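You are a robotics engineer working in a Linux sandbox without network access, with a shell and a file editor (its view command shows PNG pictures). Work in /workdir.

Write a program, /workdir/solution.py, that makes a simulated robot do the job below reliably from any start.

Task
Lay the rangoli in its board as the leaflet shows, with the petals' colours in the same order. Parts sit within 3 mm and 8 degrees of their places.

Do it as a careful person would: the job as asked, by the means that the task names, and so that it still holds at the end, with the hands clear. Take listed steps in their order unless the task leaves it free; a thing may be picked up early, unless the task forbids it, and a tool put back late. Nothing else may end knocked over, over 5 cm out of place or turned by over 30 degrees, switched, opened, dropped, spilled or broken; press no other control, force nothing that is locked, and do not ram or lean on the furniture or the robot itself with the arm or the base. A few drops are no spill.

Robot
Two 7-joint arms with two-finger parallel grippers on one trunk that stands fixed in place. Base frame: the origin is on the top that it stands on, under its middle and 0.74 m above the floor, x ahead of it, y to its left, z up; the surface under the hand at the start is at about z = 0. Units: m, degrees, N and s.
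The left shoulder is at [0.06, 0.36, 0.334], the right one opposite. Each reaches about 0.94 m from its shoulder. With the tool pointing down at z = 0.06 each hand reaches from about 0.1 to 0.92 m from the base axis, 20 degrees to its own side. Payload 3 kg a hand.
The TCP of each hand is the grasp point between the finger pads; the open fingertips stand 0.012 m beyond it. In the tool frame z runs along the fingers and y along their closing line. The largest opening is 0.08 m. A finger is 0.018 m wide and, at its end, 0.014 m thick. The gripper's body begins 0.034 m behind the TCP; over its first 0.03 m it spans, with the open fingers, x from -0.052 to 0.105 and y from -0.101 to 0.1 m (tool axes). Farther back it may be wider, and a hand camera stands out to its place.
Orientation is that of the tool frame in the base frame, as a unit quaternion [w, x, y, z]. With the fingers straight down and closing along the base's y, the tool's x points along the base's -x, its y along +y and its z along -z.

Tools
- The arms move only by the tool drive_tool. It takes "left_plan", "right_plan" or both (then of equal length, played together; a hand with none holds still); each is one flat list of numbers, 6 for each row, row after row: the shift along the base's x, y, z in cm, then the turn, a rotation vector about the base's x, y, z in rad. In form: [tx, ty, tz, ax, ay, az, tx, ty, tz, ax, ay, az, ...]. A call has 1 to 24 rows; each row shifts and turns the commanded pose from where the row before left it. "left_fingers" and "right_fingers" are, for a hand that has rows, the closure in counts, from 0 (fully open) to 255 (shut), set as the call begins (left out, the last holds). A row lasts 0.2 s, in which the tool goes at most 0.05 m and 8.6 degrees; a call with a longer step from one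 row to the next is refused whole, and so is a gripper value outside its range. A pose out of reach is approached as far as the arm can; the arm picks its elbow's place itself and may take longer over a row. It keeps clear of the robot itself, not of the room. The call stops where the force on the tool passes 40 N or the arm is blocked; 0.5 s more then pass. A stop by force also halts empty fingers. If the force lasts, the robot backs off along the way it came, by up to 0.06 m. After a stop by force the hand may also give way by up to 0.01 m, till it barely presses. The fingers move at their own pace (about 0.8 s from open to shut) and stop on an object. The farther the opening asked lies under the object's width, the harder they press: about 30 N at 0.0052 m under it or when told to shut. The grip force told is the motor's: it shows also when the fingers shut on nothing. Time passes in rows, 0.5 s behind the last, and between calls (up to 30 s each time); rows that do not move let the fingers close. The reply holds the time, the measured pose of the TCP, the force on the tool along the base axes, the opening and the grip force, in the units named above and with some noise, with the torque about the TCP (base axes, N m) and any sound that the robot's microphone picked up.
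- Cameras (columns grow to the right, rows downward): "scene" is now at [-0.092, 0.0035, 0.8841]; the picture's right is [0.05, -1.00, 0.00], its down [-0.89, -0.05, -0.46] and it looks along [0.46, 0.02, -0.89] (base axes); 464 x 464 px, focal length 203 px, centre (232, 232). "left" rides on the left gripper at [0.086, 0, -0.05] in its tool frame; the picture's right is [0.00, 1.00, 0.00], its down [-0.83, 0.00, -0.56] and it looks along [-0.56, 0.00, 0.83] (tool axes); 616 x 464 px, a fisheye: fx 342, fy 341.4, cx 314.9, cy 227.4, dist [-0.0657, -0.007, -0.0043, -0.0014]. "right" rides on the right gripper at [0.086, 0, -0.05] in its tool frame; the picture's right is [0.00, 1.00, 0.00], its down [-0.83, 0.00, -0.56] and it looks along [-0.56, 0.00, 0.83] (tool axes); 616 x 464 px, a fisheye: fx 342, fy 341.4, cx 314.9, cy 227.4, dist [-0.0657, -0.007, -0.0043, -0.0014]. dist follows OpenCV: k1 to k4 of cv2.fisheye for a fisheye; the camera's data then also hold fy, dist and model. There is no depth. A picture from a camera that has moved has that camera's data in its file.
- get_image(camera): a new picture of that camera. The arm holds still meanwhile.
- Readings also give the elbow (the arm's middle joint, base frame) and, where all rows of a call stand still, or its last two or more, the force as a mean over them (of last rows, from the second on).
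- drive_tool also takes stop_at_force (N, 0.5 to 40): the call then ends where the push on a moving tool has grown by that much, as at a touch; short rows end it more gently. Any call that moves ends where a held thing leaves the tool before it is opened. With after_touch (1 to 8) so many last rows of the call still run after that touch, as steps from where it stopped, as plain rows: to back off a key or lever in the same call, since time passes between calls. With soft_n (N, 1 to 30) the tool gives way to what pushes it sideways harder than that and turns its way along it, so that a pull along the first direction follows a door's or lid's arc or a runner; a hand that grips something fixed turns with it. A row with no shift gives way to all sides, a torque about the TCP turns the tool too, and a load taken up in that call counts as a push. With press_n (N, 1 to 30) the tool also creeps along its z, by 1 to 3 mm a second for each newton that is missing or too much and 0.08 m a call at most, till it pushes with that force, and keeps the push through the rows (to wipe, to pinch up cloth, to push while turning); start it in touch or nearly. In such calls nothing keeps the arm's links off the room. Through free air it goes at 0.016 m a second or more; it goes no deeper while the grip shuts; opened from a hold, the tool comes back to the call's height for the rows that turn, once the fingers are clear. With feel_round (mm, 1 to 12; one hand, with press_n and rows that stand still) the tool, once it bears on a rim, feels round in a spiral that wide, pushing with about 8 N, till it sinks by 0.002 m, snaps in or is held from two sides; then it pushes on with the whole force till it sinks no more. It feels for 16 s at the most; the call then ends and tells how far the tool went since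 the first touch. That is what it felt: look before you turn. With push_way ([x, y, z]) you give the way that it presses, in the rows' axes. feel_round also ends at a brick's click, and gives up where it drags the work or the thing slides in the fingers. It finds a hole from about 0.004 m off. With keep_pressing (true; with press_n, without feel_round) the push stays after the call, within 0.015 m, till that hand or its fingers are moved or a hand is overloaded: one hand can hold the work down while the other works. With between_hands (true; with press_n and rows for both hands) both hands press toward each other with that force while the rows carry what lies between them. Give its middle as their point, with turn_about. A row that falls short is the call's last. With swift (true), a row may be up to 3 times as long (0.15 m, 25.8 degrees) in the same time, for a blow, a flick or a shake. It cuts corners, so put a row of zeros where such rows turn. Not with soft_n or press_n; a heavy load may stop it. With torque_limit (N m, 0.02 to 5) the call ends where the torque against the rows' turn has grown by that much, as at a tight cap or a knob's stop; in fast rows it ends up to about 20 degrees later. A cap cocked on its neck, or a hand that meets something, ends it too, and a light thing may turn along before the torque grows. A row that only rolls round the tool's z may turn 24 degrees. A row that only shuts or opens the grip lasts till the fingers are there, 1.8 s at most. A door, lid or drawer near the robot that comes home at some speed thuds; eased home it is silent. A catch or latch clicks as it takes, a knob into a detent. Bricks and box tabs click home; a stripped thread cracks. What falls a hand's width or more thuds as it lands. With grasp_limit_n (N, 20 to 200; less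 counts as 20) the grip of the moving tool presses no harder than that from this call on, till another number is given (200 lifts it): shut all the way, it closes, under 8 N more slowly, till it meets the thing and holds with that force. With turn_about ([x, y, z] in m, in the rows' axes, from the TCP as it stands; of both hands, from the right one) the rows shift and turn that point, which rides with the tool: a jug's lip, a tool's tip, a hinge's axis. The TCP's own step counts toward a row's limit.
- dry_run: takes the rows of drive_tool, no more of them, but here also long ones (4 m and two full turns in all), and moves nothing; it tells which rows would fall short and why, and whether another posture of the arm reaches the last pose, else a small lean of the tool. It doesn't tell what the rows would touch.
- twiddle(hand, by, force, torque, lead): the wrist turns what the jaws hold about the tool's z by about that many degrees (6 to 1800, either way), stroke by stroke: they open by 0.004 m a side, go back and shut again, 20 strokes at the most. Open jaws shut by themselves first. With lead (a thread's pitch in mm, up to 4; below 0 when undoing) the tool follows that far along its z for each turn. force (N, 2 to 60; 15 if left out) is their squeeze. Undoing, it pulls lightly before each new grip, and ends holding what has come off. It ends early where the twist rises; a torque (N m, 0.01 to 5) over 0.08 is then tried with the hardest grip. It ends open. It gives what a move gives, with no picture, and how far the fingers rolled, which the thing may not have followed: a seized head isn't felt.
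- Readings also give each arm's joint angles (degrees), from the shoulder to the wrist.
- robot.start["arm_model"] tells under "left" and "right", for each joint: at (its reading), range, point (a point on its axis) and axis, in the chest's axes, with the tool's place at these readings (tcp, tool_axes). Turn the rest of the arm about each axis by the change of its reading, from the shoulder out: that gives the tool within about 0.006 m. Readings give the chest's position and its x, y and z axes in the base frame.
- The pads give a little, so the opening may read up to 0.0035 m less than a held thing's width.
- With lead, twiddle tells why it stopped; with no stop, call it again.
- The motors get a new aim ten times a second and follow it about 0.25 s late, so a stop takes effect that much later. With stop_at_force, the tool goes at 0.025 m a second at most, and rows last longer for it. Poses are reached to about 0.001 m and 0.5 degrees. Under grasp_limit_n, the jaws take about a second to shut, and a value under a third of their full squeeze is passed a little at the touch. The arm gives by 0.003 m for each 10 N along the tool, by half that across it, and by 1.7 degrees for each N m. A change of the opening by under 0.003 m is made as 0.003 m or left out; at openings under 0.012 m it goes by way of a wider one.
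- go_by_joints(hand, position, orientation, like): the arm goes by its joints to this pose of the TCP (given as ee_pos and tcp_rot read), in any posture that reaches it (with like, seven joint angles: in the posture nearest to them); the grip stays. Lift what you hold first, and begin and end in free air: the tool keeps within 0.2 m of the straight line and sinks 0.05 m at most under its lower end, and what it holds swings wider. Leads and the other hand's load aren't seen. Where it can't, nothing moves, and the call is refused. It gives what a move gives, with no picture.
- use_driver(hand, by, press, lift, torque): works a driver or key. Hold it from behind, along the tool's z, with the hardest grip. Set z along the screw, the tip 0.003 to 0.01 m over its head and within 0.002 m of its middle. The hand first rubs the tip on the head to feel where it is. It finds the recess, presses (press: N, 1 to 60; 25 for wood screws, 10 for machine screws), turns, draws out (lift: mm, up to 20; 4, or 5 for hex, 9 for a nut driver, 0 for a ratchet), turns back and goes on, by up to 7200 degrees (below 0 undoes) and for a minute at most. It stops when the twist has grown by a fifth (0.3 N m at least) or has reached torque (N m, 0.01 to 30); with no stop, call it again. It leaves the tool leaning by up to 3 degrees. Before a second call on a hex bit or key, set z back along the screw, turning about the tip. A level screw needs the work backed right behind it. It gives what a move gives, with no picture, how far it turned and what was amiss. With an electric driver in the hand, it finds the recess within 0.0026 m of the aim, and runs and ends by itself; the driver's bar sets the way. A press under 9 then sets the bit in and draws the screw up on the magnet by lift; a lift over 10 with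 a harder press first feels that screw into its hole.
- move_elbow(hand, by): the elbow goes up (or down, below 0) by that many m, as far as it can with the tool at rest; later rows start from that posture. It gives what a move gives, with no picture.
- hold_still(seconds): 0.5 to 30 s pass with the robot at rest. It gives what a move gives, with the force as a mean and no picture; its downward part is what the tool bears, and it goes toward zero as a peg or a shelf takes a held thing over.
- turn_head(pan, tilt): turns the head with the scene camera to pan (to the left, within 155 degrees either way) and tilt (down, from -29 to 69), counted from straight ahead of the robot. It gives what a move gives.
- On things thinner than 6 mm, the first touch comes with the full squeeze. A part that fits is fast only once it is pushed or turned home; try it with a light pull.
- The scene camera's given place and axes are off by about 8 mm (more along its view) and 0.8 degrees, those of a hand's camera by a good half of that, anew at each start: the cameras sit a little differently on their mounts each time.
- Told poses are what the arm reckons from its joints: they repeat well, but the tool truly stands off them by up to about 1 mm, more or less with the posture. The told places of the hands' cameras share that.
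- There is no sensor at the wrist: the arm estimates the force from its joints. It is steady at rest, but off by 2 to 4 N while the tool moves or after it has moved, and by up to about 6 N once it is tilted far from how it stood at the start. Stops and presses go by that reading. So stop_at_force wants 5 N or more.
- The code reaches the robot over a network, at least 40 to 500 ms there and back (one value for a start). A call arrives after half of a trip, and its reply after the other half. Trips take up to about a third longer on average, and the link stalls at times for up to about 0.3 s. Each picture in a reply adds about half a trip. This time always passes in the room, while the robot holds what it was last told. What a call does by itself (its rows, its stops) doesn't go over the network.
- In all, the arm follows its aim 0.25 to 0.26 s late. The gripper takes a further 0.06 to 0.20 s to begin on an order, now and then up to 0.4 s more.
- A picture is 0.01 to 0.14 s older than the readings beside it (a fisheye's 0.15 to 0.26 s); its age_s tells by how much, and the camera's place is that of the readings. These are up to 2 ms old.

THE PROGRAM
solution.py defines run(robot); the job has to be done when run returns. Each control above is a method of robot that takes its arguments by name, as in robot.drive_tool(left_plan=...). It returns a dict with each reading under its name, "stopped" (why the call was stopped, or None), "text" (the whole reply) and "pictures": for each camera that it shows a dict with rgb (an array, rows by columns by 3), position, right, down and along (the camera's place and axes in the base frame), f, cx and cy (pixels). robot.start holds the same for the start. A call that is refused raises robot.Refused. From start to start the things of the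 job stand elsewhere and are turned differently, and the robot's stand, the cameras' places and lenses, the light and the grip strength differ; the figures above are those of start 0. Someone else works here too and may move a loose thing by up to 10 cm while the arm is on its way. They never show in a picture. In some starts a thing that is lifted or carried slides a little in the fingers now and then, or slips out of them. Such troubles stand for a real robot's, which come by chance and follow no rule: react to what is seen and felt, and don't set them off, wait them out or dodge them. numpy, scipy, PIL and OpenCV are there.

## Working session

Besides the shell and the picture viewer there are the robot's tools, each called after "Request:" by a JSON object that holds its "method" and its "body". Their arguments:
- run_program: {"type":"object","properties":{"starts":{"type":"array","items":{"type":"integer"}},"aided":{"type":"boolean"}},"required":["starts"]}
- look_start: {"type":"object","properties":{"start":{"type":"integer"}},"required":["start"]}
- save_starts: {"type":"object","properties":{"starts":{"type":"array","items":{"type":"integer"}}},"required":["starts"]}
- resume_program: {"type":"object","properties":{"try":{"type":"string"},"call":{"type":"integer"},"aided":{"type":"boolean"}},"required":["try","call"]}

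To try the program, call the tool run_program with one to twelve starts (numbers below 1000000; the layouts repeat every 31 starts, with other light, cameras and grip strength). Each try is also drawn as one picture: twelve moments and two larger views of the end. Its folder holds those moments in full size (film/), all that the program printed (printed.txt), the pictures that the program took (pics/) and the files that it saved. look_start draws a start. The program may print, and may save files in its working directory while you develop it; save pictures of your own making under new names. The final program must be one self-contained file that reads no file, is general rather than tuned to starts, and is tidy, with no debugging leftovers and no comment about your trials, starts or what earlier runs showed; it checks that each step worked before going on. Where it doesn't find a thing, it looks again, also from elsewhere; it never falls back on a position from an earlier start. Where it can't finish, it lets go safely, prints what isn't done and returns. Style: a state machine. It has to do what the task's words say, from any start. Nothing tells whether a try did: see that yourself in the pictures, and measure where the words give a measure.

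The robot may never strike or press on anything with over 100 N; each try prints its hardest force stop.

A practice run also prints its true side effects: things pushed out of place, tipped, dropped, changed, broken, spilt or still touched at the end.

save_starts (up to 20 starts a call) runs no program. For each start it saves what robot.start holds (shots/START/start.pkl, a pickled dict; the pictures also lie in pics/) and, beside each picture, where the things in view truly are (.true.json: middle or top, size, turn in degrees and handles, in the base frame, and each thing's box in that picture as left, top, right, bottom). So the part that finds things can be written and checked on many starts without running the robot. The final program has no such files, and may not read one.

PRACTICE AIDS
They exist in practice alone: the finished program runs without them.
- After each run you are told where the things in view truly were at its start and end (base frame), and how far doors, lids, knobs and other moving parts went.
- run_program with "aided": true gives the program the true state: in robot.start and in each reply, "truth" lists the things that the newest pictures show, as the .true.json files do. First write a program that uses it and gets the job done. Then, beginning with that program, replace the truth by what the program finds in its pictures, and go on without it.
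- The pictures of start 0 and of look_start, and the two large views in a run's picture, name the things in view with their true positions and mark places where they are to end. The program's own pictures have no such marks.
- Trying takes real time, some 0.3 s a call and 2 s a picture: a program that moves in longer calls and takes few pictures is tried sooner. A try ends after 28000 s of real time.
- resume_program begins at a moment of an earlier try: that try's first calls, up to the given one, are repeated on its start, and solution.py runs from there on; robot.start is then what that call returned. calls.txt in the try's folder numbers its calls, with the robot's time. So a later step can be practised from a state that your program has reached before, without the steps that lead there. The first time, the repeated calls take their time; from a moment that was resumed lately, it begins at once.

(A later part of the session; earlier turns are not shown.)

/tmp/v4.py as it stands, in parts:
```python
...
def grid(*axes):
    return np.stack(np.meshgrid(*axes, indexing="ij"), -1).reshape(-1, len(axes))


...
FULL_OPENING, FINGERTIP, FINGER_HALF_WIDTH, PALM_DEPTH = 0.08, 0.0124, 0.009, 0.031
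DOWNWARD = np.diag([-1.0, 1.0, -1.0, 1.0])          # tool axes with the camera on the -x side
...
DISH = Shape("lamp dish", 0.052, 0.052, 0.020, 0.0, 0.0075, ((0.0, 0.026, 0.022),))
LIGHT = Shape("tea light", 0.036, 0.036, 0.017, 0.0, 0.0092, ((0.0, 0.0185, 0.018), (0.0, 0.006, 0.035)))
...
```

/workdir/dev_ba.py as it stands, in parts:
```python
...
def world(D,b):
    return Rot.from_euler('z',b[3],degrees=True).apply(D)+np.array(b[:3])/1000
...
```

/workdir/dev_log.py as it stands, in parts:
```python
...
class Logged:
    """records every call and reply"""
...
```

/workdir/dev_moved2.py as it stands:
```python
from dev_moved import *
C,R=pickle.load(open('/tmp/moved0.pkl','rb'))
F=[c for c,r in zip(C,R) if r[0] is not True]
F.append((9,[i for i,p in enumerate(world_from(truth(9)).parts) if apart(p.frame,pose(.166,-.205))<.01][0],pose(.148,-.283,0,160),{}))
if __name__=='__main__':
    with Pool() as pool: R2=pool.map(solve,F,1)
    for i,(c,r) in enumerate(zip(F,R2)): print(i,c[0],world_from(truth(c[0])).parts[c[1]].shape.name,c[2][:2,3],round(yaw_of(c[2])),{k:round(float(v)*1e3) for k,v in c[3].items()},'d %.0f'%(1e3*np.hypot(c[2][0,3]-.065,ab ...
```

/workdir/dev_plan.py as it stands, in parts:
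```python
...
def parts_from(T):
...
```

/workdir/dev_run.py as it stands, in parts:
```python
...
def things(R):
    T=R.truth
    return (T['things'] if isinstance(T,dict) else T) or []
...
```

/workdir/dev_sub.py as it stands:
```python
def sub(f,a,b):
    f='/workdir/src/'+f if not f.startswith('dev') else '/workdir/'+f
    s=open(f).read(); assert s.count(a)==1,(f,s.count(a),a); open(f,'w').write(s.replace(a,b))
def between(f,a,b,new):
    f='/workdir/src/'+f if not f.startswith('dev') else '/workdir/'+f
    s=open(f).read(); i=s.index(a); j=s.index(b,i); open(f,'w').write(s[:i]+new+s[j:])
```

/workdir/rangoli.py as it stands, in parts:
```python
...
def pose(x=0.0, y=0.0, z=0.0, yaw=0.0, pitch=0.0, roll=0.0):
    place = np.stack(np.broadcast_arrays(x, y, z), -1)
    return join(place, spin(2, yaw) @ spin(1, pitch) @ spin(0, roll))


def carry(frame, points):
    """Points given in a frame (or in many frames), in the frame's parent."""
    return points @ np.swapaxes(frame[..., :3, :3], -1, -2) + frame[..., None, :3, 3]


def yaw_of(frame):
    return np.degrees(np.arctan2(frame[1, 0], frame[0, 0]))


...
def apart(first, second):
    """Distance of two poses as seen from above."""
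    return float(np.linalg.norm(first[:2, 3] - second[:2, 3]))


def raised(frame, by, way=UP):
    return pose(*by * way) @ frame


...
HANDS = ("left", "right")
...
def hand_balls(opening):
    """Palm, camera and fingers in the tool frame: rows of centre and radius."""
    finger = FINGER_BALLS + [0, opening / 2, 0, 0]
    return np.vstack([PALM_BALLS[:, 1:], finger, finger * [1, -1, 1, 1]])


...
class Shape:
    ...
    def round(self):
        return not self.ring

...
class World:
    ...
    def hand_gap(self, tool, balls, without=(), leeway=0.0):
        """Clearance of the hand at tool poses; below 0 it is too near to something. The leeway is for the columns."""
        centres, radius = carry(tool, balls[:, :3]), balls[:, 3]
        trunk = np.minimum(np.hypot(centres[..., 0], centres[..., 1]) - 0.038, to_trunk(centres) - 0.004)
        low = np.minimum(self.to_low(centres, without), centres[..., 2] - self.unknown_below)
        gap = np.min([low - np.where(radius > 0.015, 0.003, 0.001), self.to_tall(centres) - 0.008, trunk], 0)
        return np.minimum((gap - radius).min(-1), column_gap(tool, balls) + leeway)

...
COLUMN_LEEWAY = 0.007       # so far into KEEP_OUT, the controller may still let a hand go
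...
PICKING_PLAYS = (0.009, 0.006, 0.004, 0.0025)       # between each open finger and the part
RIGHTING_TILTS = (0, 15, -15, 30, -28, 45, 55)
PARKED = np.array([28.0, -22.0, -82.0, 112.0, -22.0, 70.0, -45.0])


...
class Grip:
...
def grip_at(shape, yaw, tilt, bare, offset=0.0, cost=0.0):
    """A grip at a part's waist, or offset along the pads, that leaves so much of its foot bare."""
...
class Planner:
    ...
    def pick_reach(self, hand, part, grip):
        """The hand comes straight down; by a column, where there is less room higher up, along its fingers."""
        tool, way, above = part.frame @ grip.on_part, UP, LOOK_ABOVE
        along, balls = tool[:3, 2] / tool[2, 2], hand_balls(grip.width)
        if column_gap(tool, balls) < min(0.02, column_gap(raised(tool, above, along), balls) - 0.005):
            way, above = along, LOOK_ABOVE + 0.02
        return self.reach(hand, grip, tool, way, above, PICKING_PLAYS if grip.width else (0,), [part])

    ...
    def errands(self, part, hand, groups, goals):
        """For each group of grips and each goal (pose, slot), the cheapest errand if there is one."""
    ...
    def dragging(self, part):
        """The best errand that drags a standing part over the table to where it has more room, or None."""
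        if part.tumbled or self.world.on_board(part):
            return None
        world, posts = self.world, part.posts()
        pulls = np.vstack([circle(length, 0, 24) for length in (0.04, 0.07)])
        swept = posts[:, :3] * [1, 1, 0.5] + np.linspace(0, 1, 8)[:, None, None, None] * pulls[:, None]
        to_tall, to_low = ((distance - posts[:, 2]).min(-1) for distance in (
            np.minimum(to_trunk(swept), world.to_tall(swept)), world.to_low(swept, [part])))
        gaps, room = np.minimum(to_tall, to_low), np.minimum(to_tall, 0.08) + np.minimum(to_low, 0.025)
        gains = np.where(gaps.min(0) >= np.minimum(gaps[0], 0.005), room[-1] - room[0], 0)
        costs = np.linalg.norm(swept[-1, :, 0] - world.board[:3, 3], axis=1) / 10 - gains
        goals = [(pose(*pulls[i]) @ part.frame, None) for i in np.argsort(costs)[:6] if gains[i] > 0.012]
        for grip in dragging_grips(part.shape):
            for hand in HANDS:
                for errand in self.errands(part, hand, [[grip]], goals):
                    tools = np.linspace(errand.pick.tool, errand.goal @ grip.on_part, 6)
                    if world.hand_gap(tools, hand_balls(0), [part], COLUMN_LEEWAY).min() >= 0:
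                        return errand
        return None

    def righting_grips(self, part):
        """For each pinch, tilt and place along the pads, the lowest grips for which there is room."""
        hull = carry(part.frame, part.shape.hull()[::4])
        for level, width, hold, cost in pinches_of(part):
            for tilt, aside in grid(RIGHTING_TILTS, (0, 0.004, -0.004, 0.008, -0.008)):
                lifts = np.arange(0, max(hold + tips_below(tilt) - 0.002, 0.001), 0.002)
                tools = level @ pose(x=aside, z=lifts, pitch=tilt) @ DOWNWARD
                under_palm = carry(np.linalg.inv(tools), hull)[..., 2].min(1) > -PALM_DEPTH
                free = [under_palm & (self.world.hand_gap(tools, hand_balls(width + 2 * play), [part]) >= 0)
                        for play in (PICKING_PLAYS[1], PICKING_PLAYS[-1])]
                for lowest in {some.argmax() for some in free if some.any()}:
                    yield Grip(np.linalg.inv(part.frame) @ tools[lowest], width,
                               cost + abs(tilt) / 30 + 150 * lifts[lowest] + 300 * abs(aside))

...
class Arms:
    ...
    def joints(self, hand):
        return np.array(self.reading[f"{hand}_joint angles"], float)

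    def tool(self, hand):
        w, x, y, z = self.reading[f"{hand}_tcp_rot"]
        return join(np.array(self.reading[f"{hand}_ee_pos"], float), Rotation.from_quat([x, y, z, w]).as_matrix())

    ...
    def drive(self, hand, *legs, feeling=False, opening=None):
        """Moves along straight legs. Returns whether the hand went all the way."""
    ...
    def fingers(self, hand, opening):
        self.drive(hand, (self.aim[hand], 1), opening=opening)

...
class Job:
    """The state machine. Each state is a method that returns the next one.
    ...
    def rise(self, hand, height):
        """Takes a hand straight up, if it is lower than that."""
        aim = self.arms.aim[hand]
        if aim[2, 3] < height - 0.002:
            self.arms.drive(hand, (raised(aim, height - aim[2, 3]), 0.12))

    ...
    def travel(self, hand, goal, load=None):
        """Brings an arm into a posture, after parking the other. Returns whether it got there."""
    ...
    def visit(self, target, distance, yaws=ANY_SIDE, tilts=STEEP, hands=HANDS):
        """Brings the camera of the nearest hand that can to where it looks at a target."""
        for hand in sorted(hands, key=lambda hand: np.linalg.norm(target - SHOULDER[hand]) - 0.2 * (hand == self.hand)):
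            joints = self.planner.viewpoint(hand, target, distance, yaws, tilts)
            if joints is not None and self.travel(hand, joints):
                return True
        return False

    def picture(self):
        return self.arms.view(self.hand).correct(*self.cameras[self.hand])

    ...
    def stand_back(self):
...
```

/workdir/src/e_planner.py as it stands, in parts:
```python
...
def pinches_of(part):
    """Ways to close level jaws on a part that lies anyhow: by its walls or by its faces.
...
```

```bash
cd /workdir && cat > /tmp/stub_probe.py <<'EOF'
import sys,pickle; sys.path.insert(0,'/workdir')
from rangoli import *
from dev_plan import parts_from
from dev_log import Logged
from dev_run import things
np.set_printoptions(precision=1,suppress=True)
def run(robot):
    R=Logged(robot); J=Job(R); A=J.arms; J.stand_back(); w=J.world; w.unknown_below=0; w.board=pose(.365,-.25); h='left'
    J.visit(np.array([.35,.05,0]),.4,hands=[h]); J.picture(); w.parts=parts_from(things(R))
    for target,tilt,off in (((.305,.131),0,0),((.305,.131),30,.003),((.305,.131),58,.003),((.305,.131),58,-.004),((.305,.131),45,-.004),((.305,.131),-30,0)):
        part=min(w.parts,key=lambda p:apart(p.frame,pose(*target)))
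        best=None
        for yaw in range(0,360,15):
            g=Grip(grip_at(part.shape,yaw,tilt,.022,off).on_part,0,0); r=J.planner.pick_reach(h,part,g)
            if r and (best is None or r.costs.min()<best.costs.min()): best=r
        if not best or not J.travel(h,best.joints[best.costs.argmin()]): print('no',tilt); continue
        T=best.tool; A.drive(h,(raised(T,.02),.05),(T,.02),opening=0); z0=A.tool(h)[2,3]
        out=-T[:3,2]*[1,1,0] if tilt else T[:3,0]; out=out/np.linalg.norm(out)
        rows=np.zeros((8,6)); r=R.drive_tool(left_plan=rows.ravel().tolist(),press_n=8,push_way=[0,0,-1],keep_pressing=True); A.reading=r; z1=A.tool(h)[2,3]; f1=r['left_contact_force']
        rows=np.tile(np.r_[out*.3,0,0,0],(4,1)); r=R.drive_tool(left_plan=rows.ravel().tolist(),press_n=8,push_way=[0,0,-1]); A.reading=r; A.aim[h]=A.tool(h); z2=A.tool(h)[2,3]; f2=r['left_contact_force']
        moved=(A.tool(h)-T)[:3,3]@out
        J.rise(h,.1); A.fingers(h,.05); J.picture()
        new=min(parts_from(things(R)),key=lambda p:apart(p.frame,part.frame))
        print(tilt,off,'z',np.array([z0,z1,z2])*1e3,f1,f2,'hand %.1f part %.1f'%(moved*1e3,(new.frame-part.frame)[:3,3]@out*1e3),'turn',round(yaw_of(new.frame)-yaw_of(part.frame)))
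        part.frame=new.frame
EOF
cp /tmp/stub_probe.py solution.py
```

```text
(no output)
```

Request:
{"method": "resume_program", "body": {"try": "028_start71", "call": 196, "aided": true}}

```text
start 71: the program ran to its end; ended at 455 s after 50 calls; force stops 0; side effects: none; picture: runs/038_start71/film.png
truly, at the start (base frame, m): rangoli board middle [0.365, -0.25, 0.012], turned -90.0 degrees; small yellow petal middle [0.277, -0.476, 0.01], turned -134.0 degrees; small green petal middle [0.166, -0.205, 0.01], turned 157.0 degrees; small yellow petal middle [0.527, -0.529, 0.01], turned -60.0 degrees; small green petal middle [0.34, -0.598, 0.01], turned 21.0 degrees; small yellow petal middle [0.106, -0.539, 0.01], turned -88.0 degrees; small green petal middle [0.456, -0.536, 0.01], turned -41.0 degrees; large pink petal middle [0.117, -0.048, 0.01], turned -127.0 degrees; large orange petal middle [0.315, -0.047, 0.01], turned 152.0 degrees; large blue petal middle [0.369, 0.063, 0.01], turned -106.0 degrees; large pink petal middle [0.523, 0.13, 0.01], turned -140.0 degrees; large orange petal middle [0.305, 0.131, 0.01], turned 86.0 degrees; large blue petal middle [0.479, 0.008, 0.01], turned 71.0 degrees; lamp dish middle [0.386, -0.742, 0.01], turned 14.0 degrees; tea light middle [0.38, -0.516, 0.017], turned -158.0 degrees; leaflet middle [0.667, -0.179, 0.133], turned -87.0 degrees
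truly, at the end (base frame, m): rangoli board middle [0.365, -0.25, 0.012], turned -90.0 degrees; small yellow petal middle [0.365, -0.31, 0.027], turned -90.0 degrees; small green petal middle [0.148, -0.283, 0.01], turned 158.0 degrees; small yellow petal middle [0.416, -0.221, 0.027], turned 31.0 degrees; small green petal middle [0.416, -0.279, 0.027], turned -30.0 degrees; small yellow petal middle [0.315, -0.221, 0.027], turned 151.0 degrees; small green petal middle [0.365, -0.192, 0.027], turned 92.0 degrees; large pink petal middle [0.117, -0.048, 0.01], turned -127.0 degrees; large orange petal middle [0.315, -0.047, 0.01], turned 152.0 degrees; large blue petal middle [0.369, 0.063, 0.01], turned -106.0 degrees; large pink petal middle [0.523, 0.13, 0.01], turned -140.0 degrees; large orange petal middle [0.321, 0.111, 0.01], turned 87.0 degrees; large blue petal middle [0.479, 0.008, 0.01], turned 71.0 degrees; lamp dish middle [0.365, -0.25, 0.027], turned 59.0 degrees; tea light middle [0.365, -0.25, 0.048], turned -156.0 degrees; enamel mug middle [0.68, 0.27, 0.04], turned -78.0 degrees
   posture off by 11 [ 46.   4.   4. 113.  -4.  88.  -8.] [56.6, 4.2, -6.6, 112.8, -3.7, 87.8, -9.1]
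0 0 z [34.8 31.8 31.8] [-1.8, 1.5, 9.3] [4.3, -3.5, 6.4] hand 9.4 part 10.0 turn 0
30 0.003 z [35.4 34.7 34.6] [-1.5, 0.0, 16.1] [-0.5, 1.8, 7.2] hand 12.2 part 12.0 turn 1
58 0.003 z [33.6 33.6 33.6] [0.0, -2.2, 4.9] [-1.6, 0.1, 5.9] hand 12.2 part 0.0 turn 0
58 -0.004 z [33.7 33.6 33.6] [1.9, -2.0, 7.6] [1.0, -1.0, 4.2] hand 12.0 part 0.0 turn 0
45 -0.004 z [34.7 34.3 34.3] [-0.8, 0.0, 6.3] [-1.5, -0.1, 6.7] hand 12.0 part 11.3 turn 0
-30 0 z [35.4 34.9 34.7] [0.7, -0.1, 11.7] [-1.0, -0.2, 6.5] hand 12.6 part 12.0 turn 0
```

```bash
cd /workdir && python - <<'EOF'
s=open('/tmp/stub_probe.py').read()
s=s.replace("(((.305,.131),0,0),((.305,.131),30,.003),((.305,.131),58,.003),((.305,.131),58,-.004),((.305,.131),45,-.004),((.305,.131),-30,0))","[((.305,.131),t,o) for t,o in ((48,.003),(50,.003),(52,.003),(54,.003),(56,.003),(64,-.016),(58,-.018),(-38,0))]")
s=s.replace("part=min(w.parts,key=lambda p:apart(p.frame,pose(*target)))","part=min(w.parts,key=lambda p:apart(p.frame,pose(*target))+(p.colour!='orange'))")
s=s.replace("for yaw in range(0,360,15):","for yaw in (range(0,360,15) if off>-.01 else (90,270)):")
open('/tmp/stub_probe.py','w').write(s)
EOF
cp /tmp/stub_probe.py solution.py
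```

```text
(no output)
```

Request:
{"method": "resume_program", "body": {"try": "028_start71", "call": 196, "aided": true}}

```text
start 71: the program ran to its end; ended at 462 s after 57 calls; force stops 0; side effects: none; picture: runs/039_start71/film.png
truly, at the start (base frame, m): rangoli board middle [0.365, -0.25, 0.012], turned -90.0 degrees; small yellow petal middle [0.277, -0.476, 0.01], turned -134.0 degrees; small green petal middle [0.166, -0.205, 0.01], turned 157.0 degrees; small yellow petal middle [0.527, -0.529, 0.01], turned -60.0 degrees; small green petal middle [0.34, -0.598, 0.01], turned 21.0 degrees; small yellow petal middle [0.106, -0.539, 0.01], turned -88.0 degrees; small green petal middle [0.456, -0.536, 0.01], turned -41.0 degrees; large pink petal middle [0.117, -0.048, 0.01], turned -127.0 degrees; large orange petal middle [0.315, -0.047, 0.01], turned 152.0 degrees; large blue petal middle [0.369, 0.063, 0.01], turned -106.0 degrees; large pink petal middle [0.523, 0.13, 0.01], turned -140.0 degrees; large orange petal middle [0.305, 0.131, 0.01], turned 86.0 degrees; large blue petal middle [0.479, 0.008, 0.01], turned 71.0 degrees; lamp dish middle [0.386, -0.742, 0.01], turned 14.0 degrees; tea light middle [0.38, -0.516, 0.017], turned -158.0 degrees; leaflet middle [0.667, -0.179, 0.133], turned -87.0 degrees
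truly, at the end (base frame, m): rangoli board middle [0.365, -0.25, 0.012], turned -90.0 degrees; small yellow petal middle [0.365, -0.31, 0.027], turned -90.0 degrees; small green petal middle [0.148, -0.283, 0.01], turned 158.0 degrees; small yellow petal middle [0.416, -0.221, 0.027], turned 31.0 degrees; small green petal middle [0.416, -0.279, 0.027], turned -30.0 degrees; small yellow petal middle [0.315, -0.221, 0.027], turned 151.0 degrees; small green petal middle [0.365, -0.192, 0.027], turned 92.0 degrees; large pink petal middle [0.117, -0.048, 0.01], turned -127.0 degrees; large orange petal middle [0.315, -0.047, 0.01], turned 152.0 degrees; large blue petal middle [0.369, 0.063, 0.01], turned -106.0 degrees; large pink petal middle [0.523, 0.13, 0.01], turned -140.0 degrees; large orange petal middle [0.326, 0.125, 0.01], turned 86.0 degrees; large blue petal middle [0.479, 0.008, 0.01], turned 71.0 degrees; lamp dish middle [0.365, -0.25, 0.027], turned 59.0 degrees; tea light middle [0.365, -0.25, 0.048], turned -156.0 degrees; enamel mug middle [0.68, 0.27, 0.04], turned -78.0 degrees
48 0.003 z [34.6 34.5 34.4] [0.2, -0.9, 6.2] [1.4, -1.0, 15.3] hand 13.5 part 0.0 turn 0
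50 0.003 z [34.3 34.1 34.2] [1.3, -1.3, 6.8] [0.4, -0.8, 7.2] hand 13.0 part 0.0 turn 0
52 0.003 z [34.3 34.1 34.1] [0.9, -0.2, 6.4] [1.5, -2.0, 9.8] hand 13.0 part 0.0 turn 0
54 0.003 z [34.  34.  33.9] [1.7, -0.2, 8.4] [0.7, -1.4, 7.6] hand 13.6 part 0.0 turn 0
56 0.003 z [33.7 33.8 33.8] [0.9, -0.8, 7.4] [-0.1, 0.3, 8.8] hand 13.5 part 0.0 turn 0
no 64
58 -0.018 z [33.4 28.7 28.7] [-1.3, -1.9, 7.1] [-3.3, -4.6, 7.3] hand 12.1 part 11.1 turn 0
-38 0 z [35.2 34.6 34.8] [-0.1, -1.0, 8.6] [-3.2, -0.1, 6.9] hand 11.7 part 10.8 turn 0
```

```bash
cd /workdir && cp /tmp/v4.py solution.py && python - <<'EOF'
from dev_sub import *
between('e_planner.py','''@cache
def dragging_grips''','''def pinches_of(part):''','''@cache
def dragging_grips(shape):
    """Poses of the shut fingers just over a part's top; on a round one, beside its hollow or its flame.

    Beyond these tilts, the pads do not reach the part.
    """
    beside, grips = {DISH: 0.019, LIGHT: 0.012}.get(shape, 0), []
    for offset, tilt, yaw in grid((0, 0.004), (-20, 30, -32, 43, -38), range(0, 360, 8)):
        edge = pose(x=shape.waist, yaw=yaw) @ pose(np.sign(tilt) * (beside + offset), 0, shape.height + 0.0015)
        tool = edge @ pose(pitch=tilt) @ DOWNWARD @ pose(np.sign(tilt) * FINGER_HALF_WIDTH, 0, -FINGERTIP)
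        grips.append(Grip(tool, 0, 0))
    return grips


''')
EOF
sh build.sh; time OMP_NUM_THREADS=1 python dev_moved2.py
```

```text
0 4 tea light [ 0.164 -0.319] 25 {'trunk': 22, 'low': 90, 'tall': 311} d 105 True 1 5 ('left', 38, 34, False)
1 24 lamp dish [ 0.173 -0.399] 105 {'trunk': 22, 'low': 83, 'tall': 330} d 118 True 1 5 ('left', 32, 37, False)
2 4 small petal [ 0.103 -0.473] -69 {'trunk': 28, 'low': 107, 'tall': 391} d 126 False 1 7 None
3 17 small petal [ 0.169 -0.299] -174 {'trunk': 34, 'low': 29, 'tall': 353} d 118 True 1 7 ('left', 43, 37, False)
4 27 large petal [0.109 0.244] -65 {'trunk': 21, 'low': 87, 'tall': 436} d 118 True 1 7 ('right', 38, 37, False)
5 3 large petal [0.173 0.329] 40 {'trunk': 19, 'low': 124, 'tall': 433} d 110 False 1 7 None
6 3 small petal [ 0.174 -0.366] -70 {'trunk': 27, 'low': 106, 'tall': 324} d 109 False 1 7 None
7 8 small petal [ 0.177 -0.368] -60 {'trunk': 29, 'low': 62, 'tall': 315} d 113 False 1 6 None
8 25 large petal [0.125 0.463] 158 {'trunk': 32, 'low': 112, 'tall': 336} d 125 False 1 8 None
9 4 small petal [ 0.143 -0.436] 32 {'trunk': 27, 'low': 55, 'tall': 339} d 114 False 2 18 None
10 2 small petal [ 0.156 -0.432] 66 {'trunk': 37, 'low': 141, 'tall': 384} d 121 False 1 7 None
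11 30 small petal [ 0.154 -0.439] 4 {'trunk': 33, 'low': 147, 'tall': 367} d 124 False 1 7 None
12 20 small petal [ 0.128 -0.256] 40 {'trunk': 32, 'low': 45, 'tall': 373} d 116 True 2 15 ('left', 38, 37, False)
13 17 small petal [ 0.15  -0.433] 122 {'trunk': 24, 'low': 100, 'tall': 376} d 117 False 1 7 None
14 9 small petal [ 0.129 -0.454] 67 {'trunk': 33, 'low': 124, 'tall': 398} d 119 False 1 7 None
15 17 small petal [ 0.155 -0.436] -77 {'trunk': 31, 'low': 101, 'tall': 376} d 123 False 1 7 None
16 29 small petal [ 0.096 -0.25 ] 124 {'trunk': 27, 'low': 109, 'tall': 413} d 108 False 1 7 None
17 14 small petal [ 0.155 -0.286] 71 {'trunk': 29, 'low': 65, 'tall': 338} d 112 True 1 7 ('left', 38, 37, False)
18 12 small petal [0.084 0.012] 97 {'trunk': 23, 'low': 95, 'tall': 383} d 341 True 1 6 ('left', 43, 37, False)
19 4 small petal [ 0.161 -0.386] 118 {'trunk': 19, 'low': 63, 'tall': 319} d 101 False 1 7 None
20 8 small petal [ 0.16 -0.4 ] 114 {'trunk': 22, 'low': 100, 'tall': 336} d 106 False 1 6 None
21 24 lamp dish [ 0.159 -0.298] 77 {'trunk': 19, 'low': 98, 'tall': 337} d 109 True 1 6 ('left', 32, 37, False)
22 29 small petal [ 0.125 -0.27 ] -118 {'trunk': 18, 'low': 90, 'tall': 388} d 102 True 1 7 ('left', 38, 37, False)
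23 28 small petal [ 0.116 -0.263] 154 {'trunk': 28, 'low': 72, 'tall': 364} d 103 False 1 7 None
24 0 large petal [0.69  0.361] 149 {'trunk': 530, 'low': 150, 'tall': 35} d 625 False 1 4 None
25 4 small petal [ 0.156 -0.429] 132 {'trunk': 26, 'low': 23, 'tall': 331} d 119 True 2 20 ('right', 43, 37, False)
26 0 large petal [0.66  0.301] 38 {'trunk': 502, 'low': 130, 'tall': 32} d 597 False 1 6 None
27 9 small petal [ 0.148 -0.283] 160 {} d 109 True 1 6 ('left', 38, 37, False)
real	1m52.601s
user	3m35.018s
sys	0m1.266s
```

```bash
cd /workdir && python - <<'EOF'
from dev_sub import *
between('e_planner.py','''@cache
def dragging_grips''','''def pinches_of(part):''','''@cache
def dragging_grips(shape):
    """Poses of the shut fingers, just clear of a part, from which they can draw it towards the hand.

    Up to FLATTEST_RUB, their pads can rub on its top. Tilted further, they hook over its far edge or the dish's rim.
    """
    grips = []
    for tilt, yaw in grid((30, -32, FLATTEST_RUB, -38) + (52, 58, 64) * (shape is not LIGHT), range(0, 360, 8)):
        waist, side = pose(x=shape.waist, yaw=yaw), np.sign(tilt)
        if tilt <= FLATTEST_RUB:
            touch, beyond = side * {DISH: 0.022, LIGHT: 0.014}.get(shape, 0.003), 0
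        else:
            outline = carry(np.linalg.inv(waist), shape.outline())
            touch, beyond = 0.018 if shape is DISH else outline[np.abs(outline[:, 1]) < 0.014, 0].min(), 0.004
        tool = waist @ pose(touch, 0, shape.height + 0.0015, pitch=tilt) @ DOWNWARD
        grips.append(Grip(tool @ pose(side * FINGER_HALF_WIDTH, 0, beyond - FINGERTIP), 0, 0))
    return grips


''')
sub('e_planner.py','''RIGHTING_TILTS = (0, 15, -15, 30, -28, 45, 55)
''','''RIGHTING_TILTS = (0, 15, -15, 30, -28, 45, 55)
FLATTEST_RUB = 43
''')
between('e_planner.py','''        costs = np.linalg.norm(swept[-1''','''    def righting_grips''','''        for grip in dragging_grips(part.shape):
            lean = -(part.frame @ grip.on_part)[:3, 2] * [1, 1, 0]
            towards_hand = pulls @ lean > 0.87 * np.linalg.norm(pulls, axis=1) * np.linalg.norm(lean)
            goals = [(pose(*pulls[i]) @ part.frame, None) for i in np.argsort(-gains)
                     if towards_hand[i] and gains[i] > 0.012]
            for hand in HANDS if goals else ():
                for errand in self.errands(part, hand, [[grip]], goals[:3]):
                    tools = np.linspace(errand.pick.tool, errand.goal @ grip.on_part, 6)
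                    if world.hand_gap(tools, hand_balls(0), [part], COLUMN_LEEWAY).min() >= 0:
                        return errand
        return None

''')
EOF
sh build.sh; awk 'length>120' rangoli.py; time OMP_NUM_THREADS=1 python dev_moved2.py
```

```text
0 4 tea light [ 0.164 -0.319] 25 {'trunk': 22, 'low': 90, 'tall': 311} d 105 False 1 5 None
1 24 lamp dish [ 0.173 -0.399] 105 {'trunk': 22, 'low': 83, 'tall': 330} d 118 True 1 5 ('left', 32, 37, False)
2 4 small petal [ 0.103 -0.473] -69 {'trunk': 28, 'low': 107, 'tall': 391} d 126 False 1 7 None
3 17 small petal [ 0.169 -0.299] -174 {'trunk': 34, 'low': 29, 'tall': 353} d 118 True 1 6 ('left', 43, 37, False)
4 27 large petal [0.109 0.244] -65 {'trunk': 21, 'low': 87, 'tall': 436} d 118 True 1 6 ('right', 38, 37, False)
5 3 large petal [0.173 0.329] 40 {'trunk': 19, 'low': 124, 'tall': 433} d 110 False 1 7 None
6 3 small petal [ 0.174 -0.366] -70 {'trunk': 27, 'low': 106, 'tall': 324} d 109 False 1 6 None
7 8 small petal [ 0.177 -0.368] -60 {'trunk': 29, 'low': 62, 'tall': 315} d 113 False 1 6 None
8 25 large petal [0.125 0.463] 158 {'trunk': 32, 'low': 112, 'tall': 336} d 125 False 1 7 None
9 4 small petal [ 0.143 -0.436] 32 {'trunk': 27, 'low': 55, 'tall': 339} d 114 False 2 18 None
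10 2 small petal [ 0.156 -0.432] 66 {'trunk': 37, 'low': 141, 'tall': 384} d 121 True 1 7 ('right', 58, 34, False)
11 30 small petal [ 0.154 -0.439] 4 {'trunk': 33, 'low': 147, 'tall': 367} d 124 False 1 7 None
12 20 small petal [ 0.128 -0.256] 40 {'trunk': 32, 'low': 45, 'tall': 373} d 116 True 2 15 ('left', 38, 37, False)
13 17 small petal [ 0.15  -0.433] 122 {'trunk': 24, 'low': 100, 'tall': 376} d 117 False 1 7 None
14 9 small petal [ 0.129 -0.454] 67 {'trunk': 33, 'low': 124, 'tall': 398} d 119 False 1 7 None
15 17 small petal [ 0.155 -0.436] -77 {'trunk': 31, 'low': 101, 'tall': 376} d 123 False 1 7 None
16 29 small petal [ 0.096 -0.25 ] 124 {'trunk': 27, 'low': 109, 'tall': 413} d 108 False 1 6 None
17 14 small petal [ 0.155 -0.286] 71 {'trunk': 29, 'low': 65, 'tall': 338} d 112 True 1 6 ('left', 38, 37, False)
18 12 small petal [0.084 0.012] 97 {'trunk': 23, 'low': 95, 'tall': 383} d 341 True 1 5 ('left', 43, 37, False)
19 4 small petal [ 0.161 -0.386] 118 {'trunk': 19, 'low': 63, 'tall': 319} d 101 False 1 6 None
20 8 small petal [ 0.16 -0.4 ] 114 {'trunk': 22, 'low': 100, 'tall': 336} d 106 False 1 6 None
21 24 lamp dish [ 0.159 -0.298] 77 {'trunk': 19, 'low': 98, 'tall': 337} d 109 True 1 5 ('left', 32, 37, False)
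22 29 small petal [ 0.125 -0.27 ] -118 {'trunk': 18, 'low': 90, 'tall': 388} d 102 True 1 6 ('left', 38, 37, False)
23 28 small petal [ 0.116 -0.263] 154 {'trunk': 28, 'low': 72, 'tall': 364} d 103 False 1 6 None
24 0 large petal [0.69  0.361] 149 {'trunk': 530, 'low': 150, 'tall': 35} d 625 False 1 4 None
25 4 small petal [ 0.156 -0.429] 132 {'trunk': 26, 'low': 23, 'tall': 331} d 119 False 2 20 None
26 0 large petal [0.66  0.301] 38 {'trunk': 502, 'low': 130, 'tall': 32} d 597 False 1 6 None
27 9 small petal [ 0.148 -0.283] 160 {} d 109 True 1 6 ('left', 38, 37, False)
real	1m47.104s
user	3m23.177s
sys	0m2.172s
```

```bash
cd /workdir; ls; wc -l src/*.py rangoli.py solution.py; cat build.sh; diff <(cat /tmp/v4.py) solution.py && echo same
```

```text
__pycache__
build.sh
dev_a.py
dev_aligns.py
dev_ba.py
dev_body.py
dev_c71.py
dev_c72.py
dev_catch.py
dev_chk.py
dev_common.py
dev_data.py
dev_drops.py
dev_e.py
dev_eval.py
dev_exp.py
dev_find.py
dev_fit.py
dev_fit6.py
dev_held.py
dev_inject.py
dev_kin.py
dev_log.py
dev_moved.py
dev_moved2.py
dev_off.py
dev_old_aided.py
dev_pics.py
dev_plan.py
dev_probe.py
dev_ref.py
dev_replay.py
dev_run.py
dev_score.py
dev_shape.py
dev_shape2.py
dev_show.sh
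dev_slips.py
dev_sub.py
dev_t.py
dev_t2.py
dev_t3.py
dev_t4.py
dev_t5.py
dev_tum.py
pics
rangoli.py
runs
shots
solution.py
src
start0
   114 src/a_geometry.py
   130 src/b_robot.py
   169 src/c_things.py
    82 src/d_view.py
   460 src/e_planner.py
   186 src/f_board.py
   300 src/g_parts.py
    93 src/g_tumbled.py
   109 src/h_arms.py
   545 src/i_job.py
  2188 rangoli.py
  2099 solution.py
  6475 total
cd /workdir && cat src/[a-z]_*.py > rangoli.py
same
```

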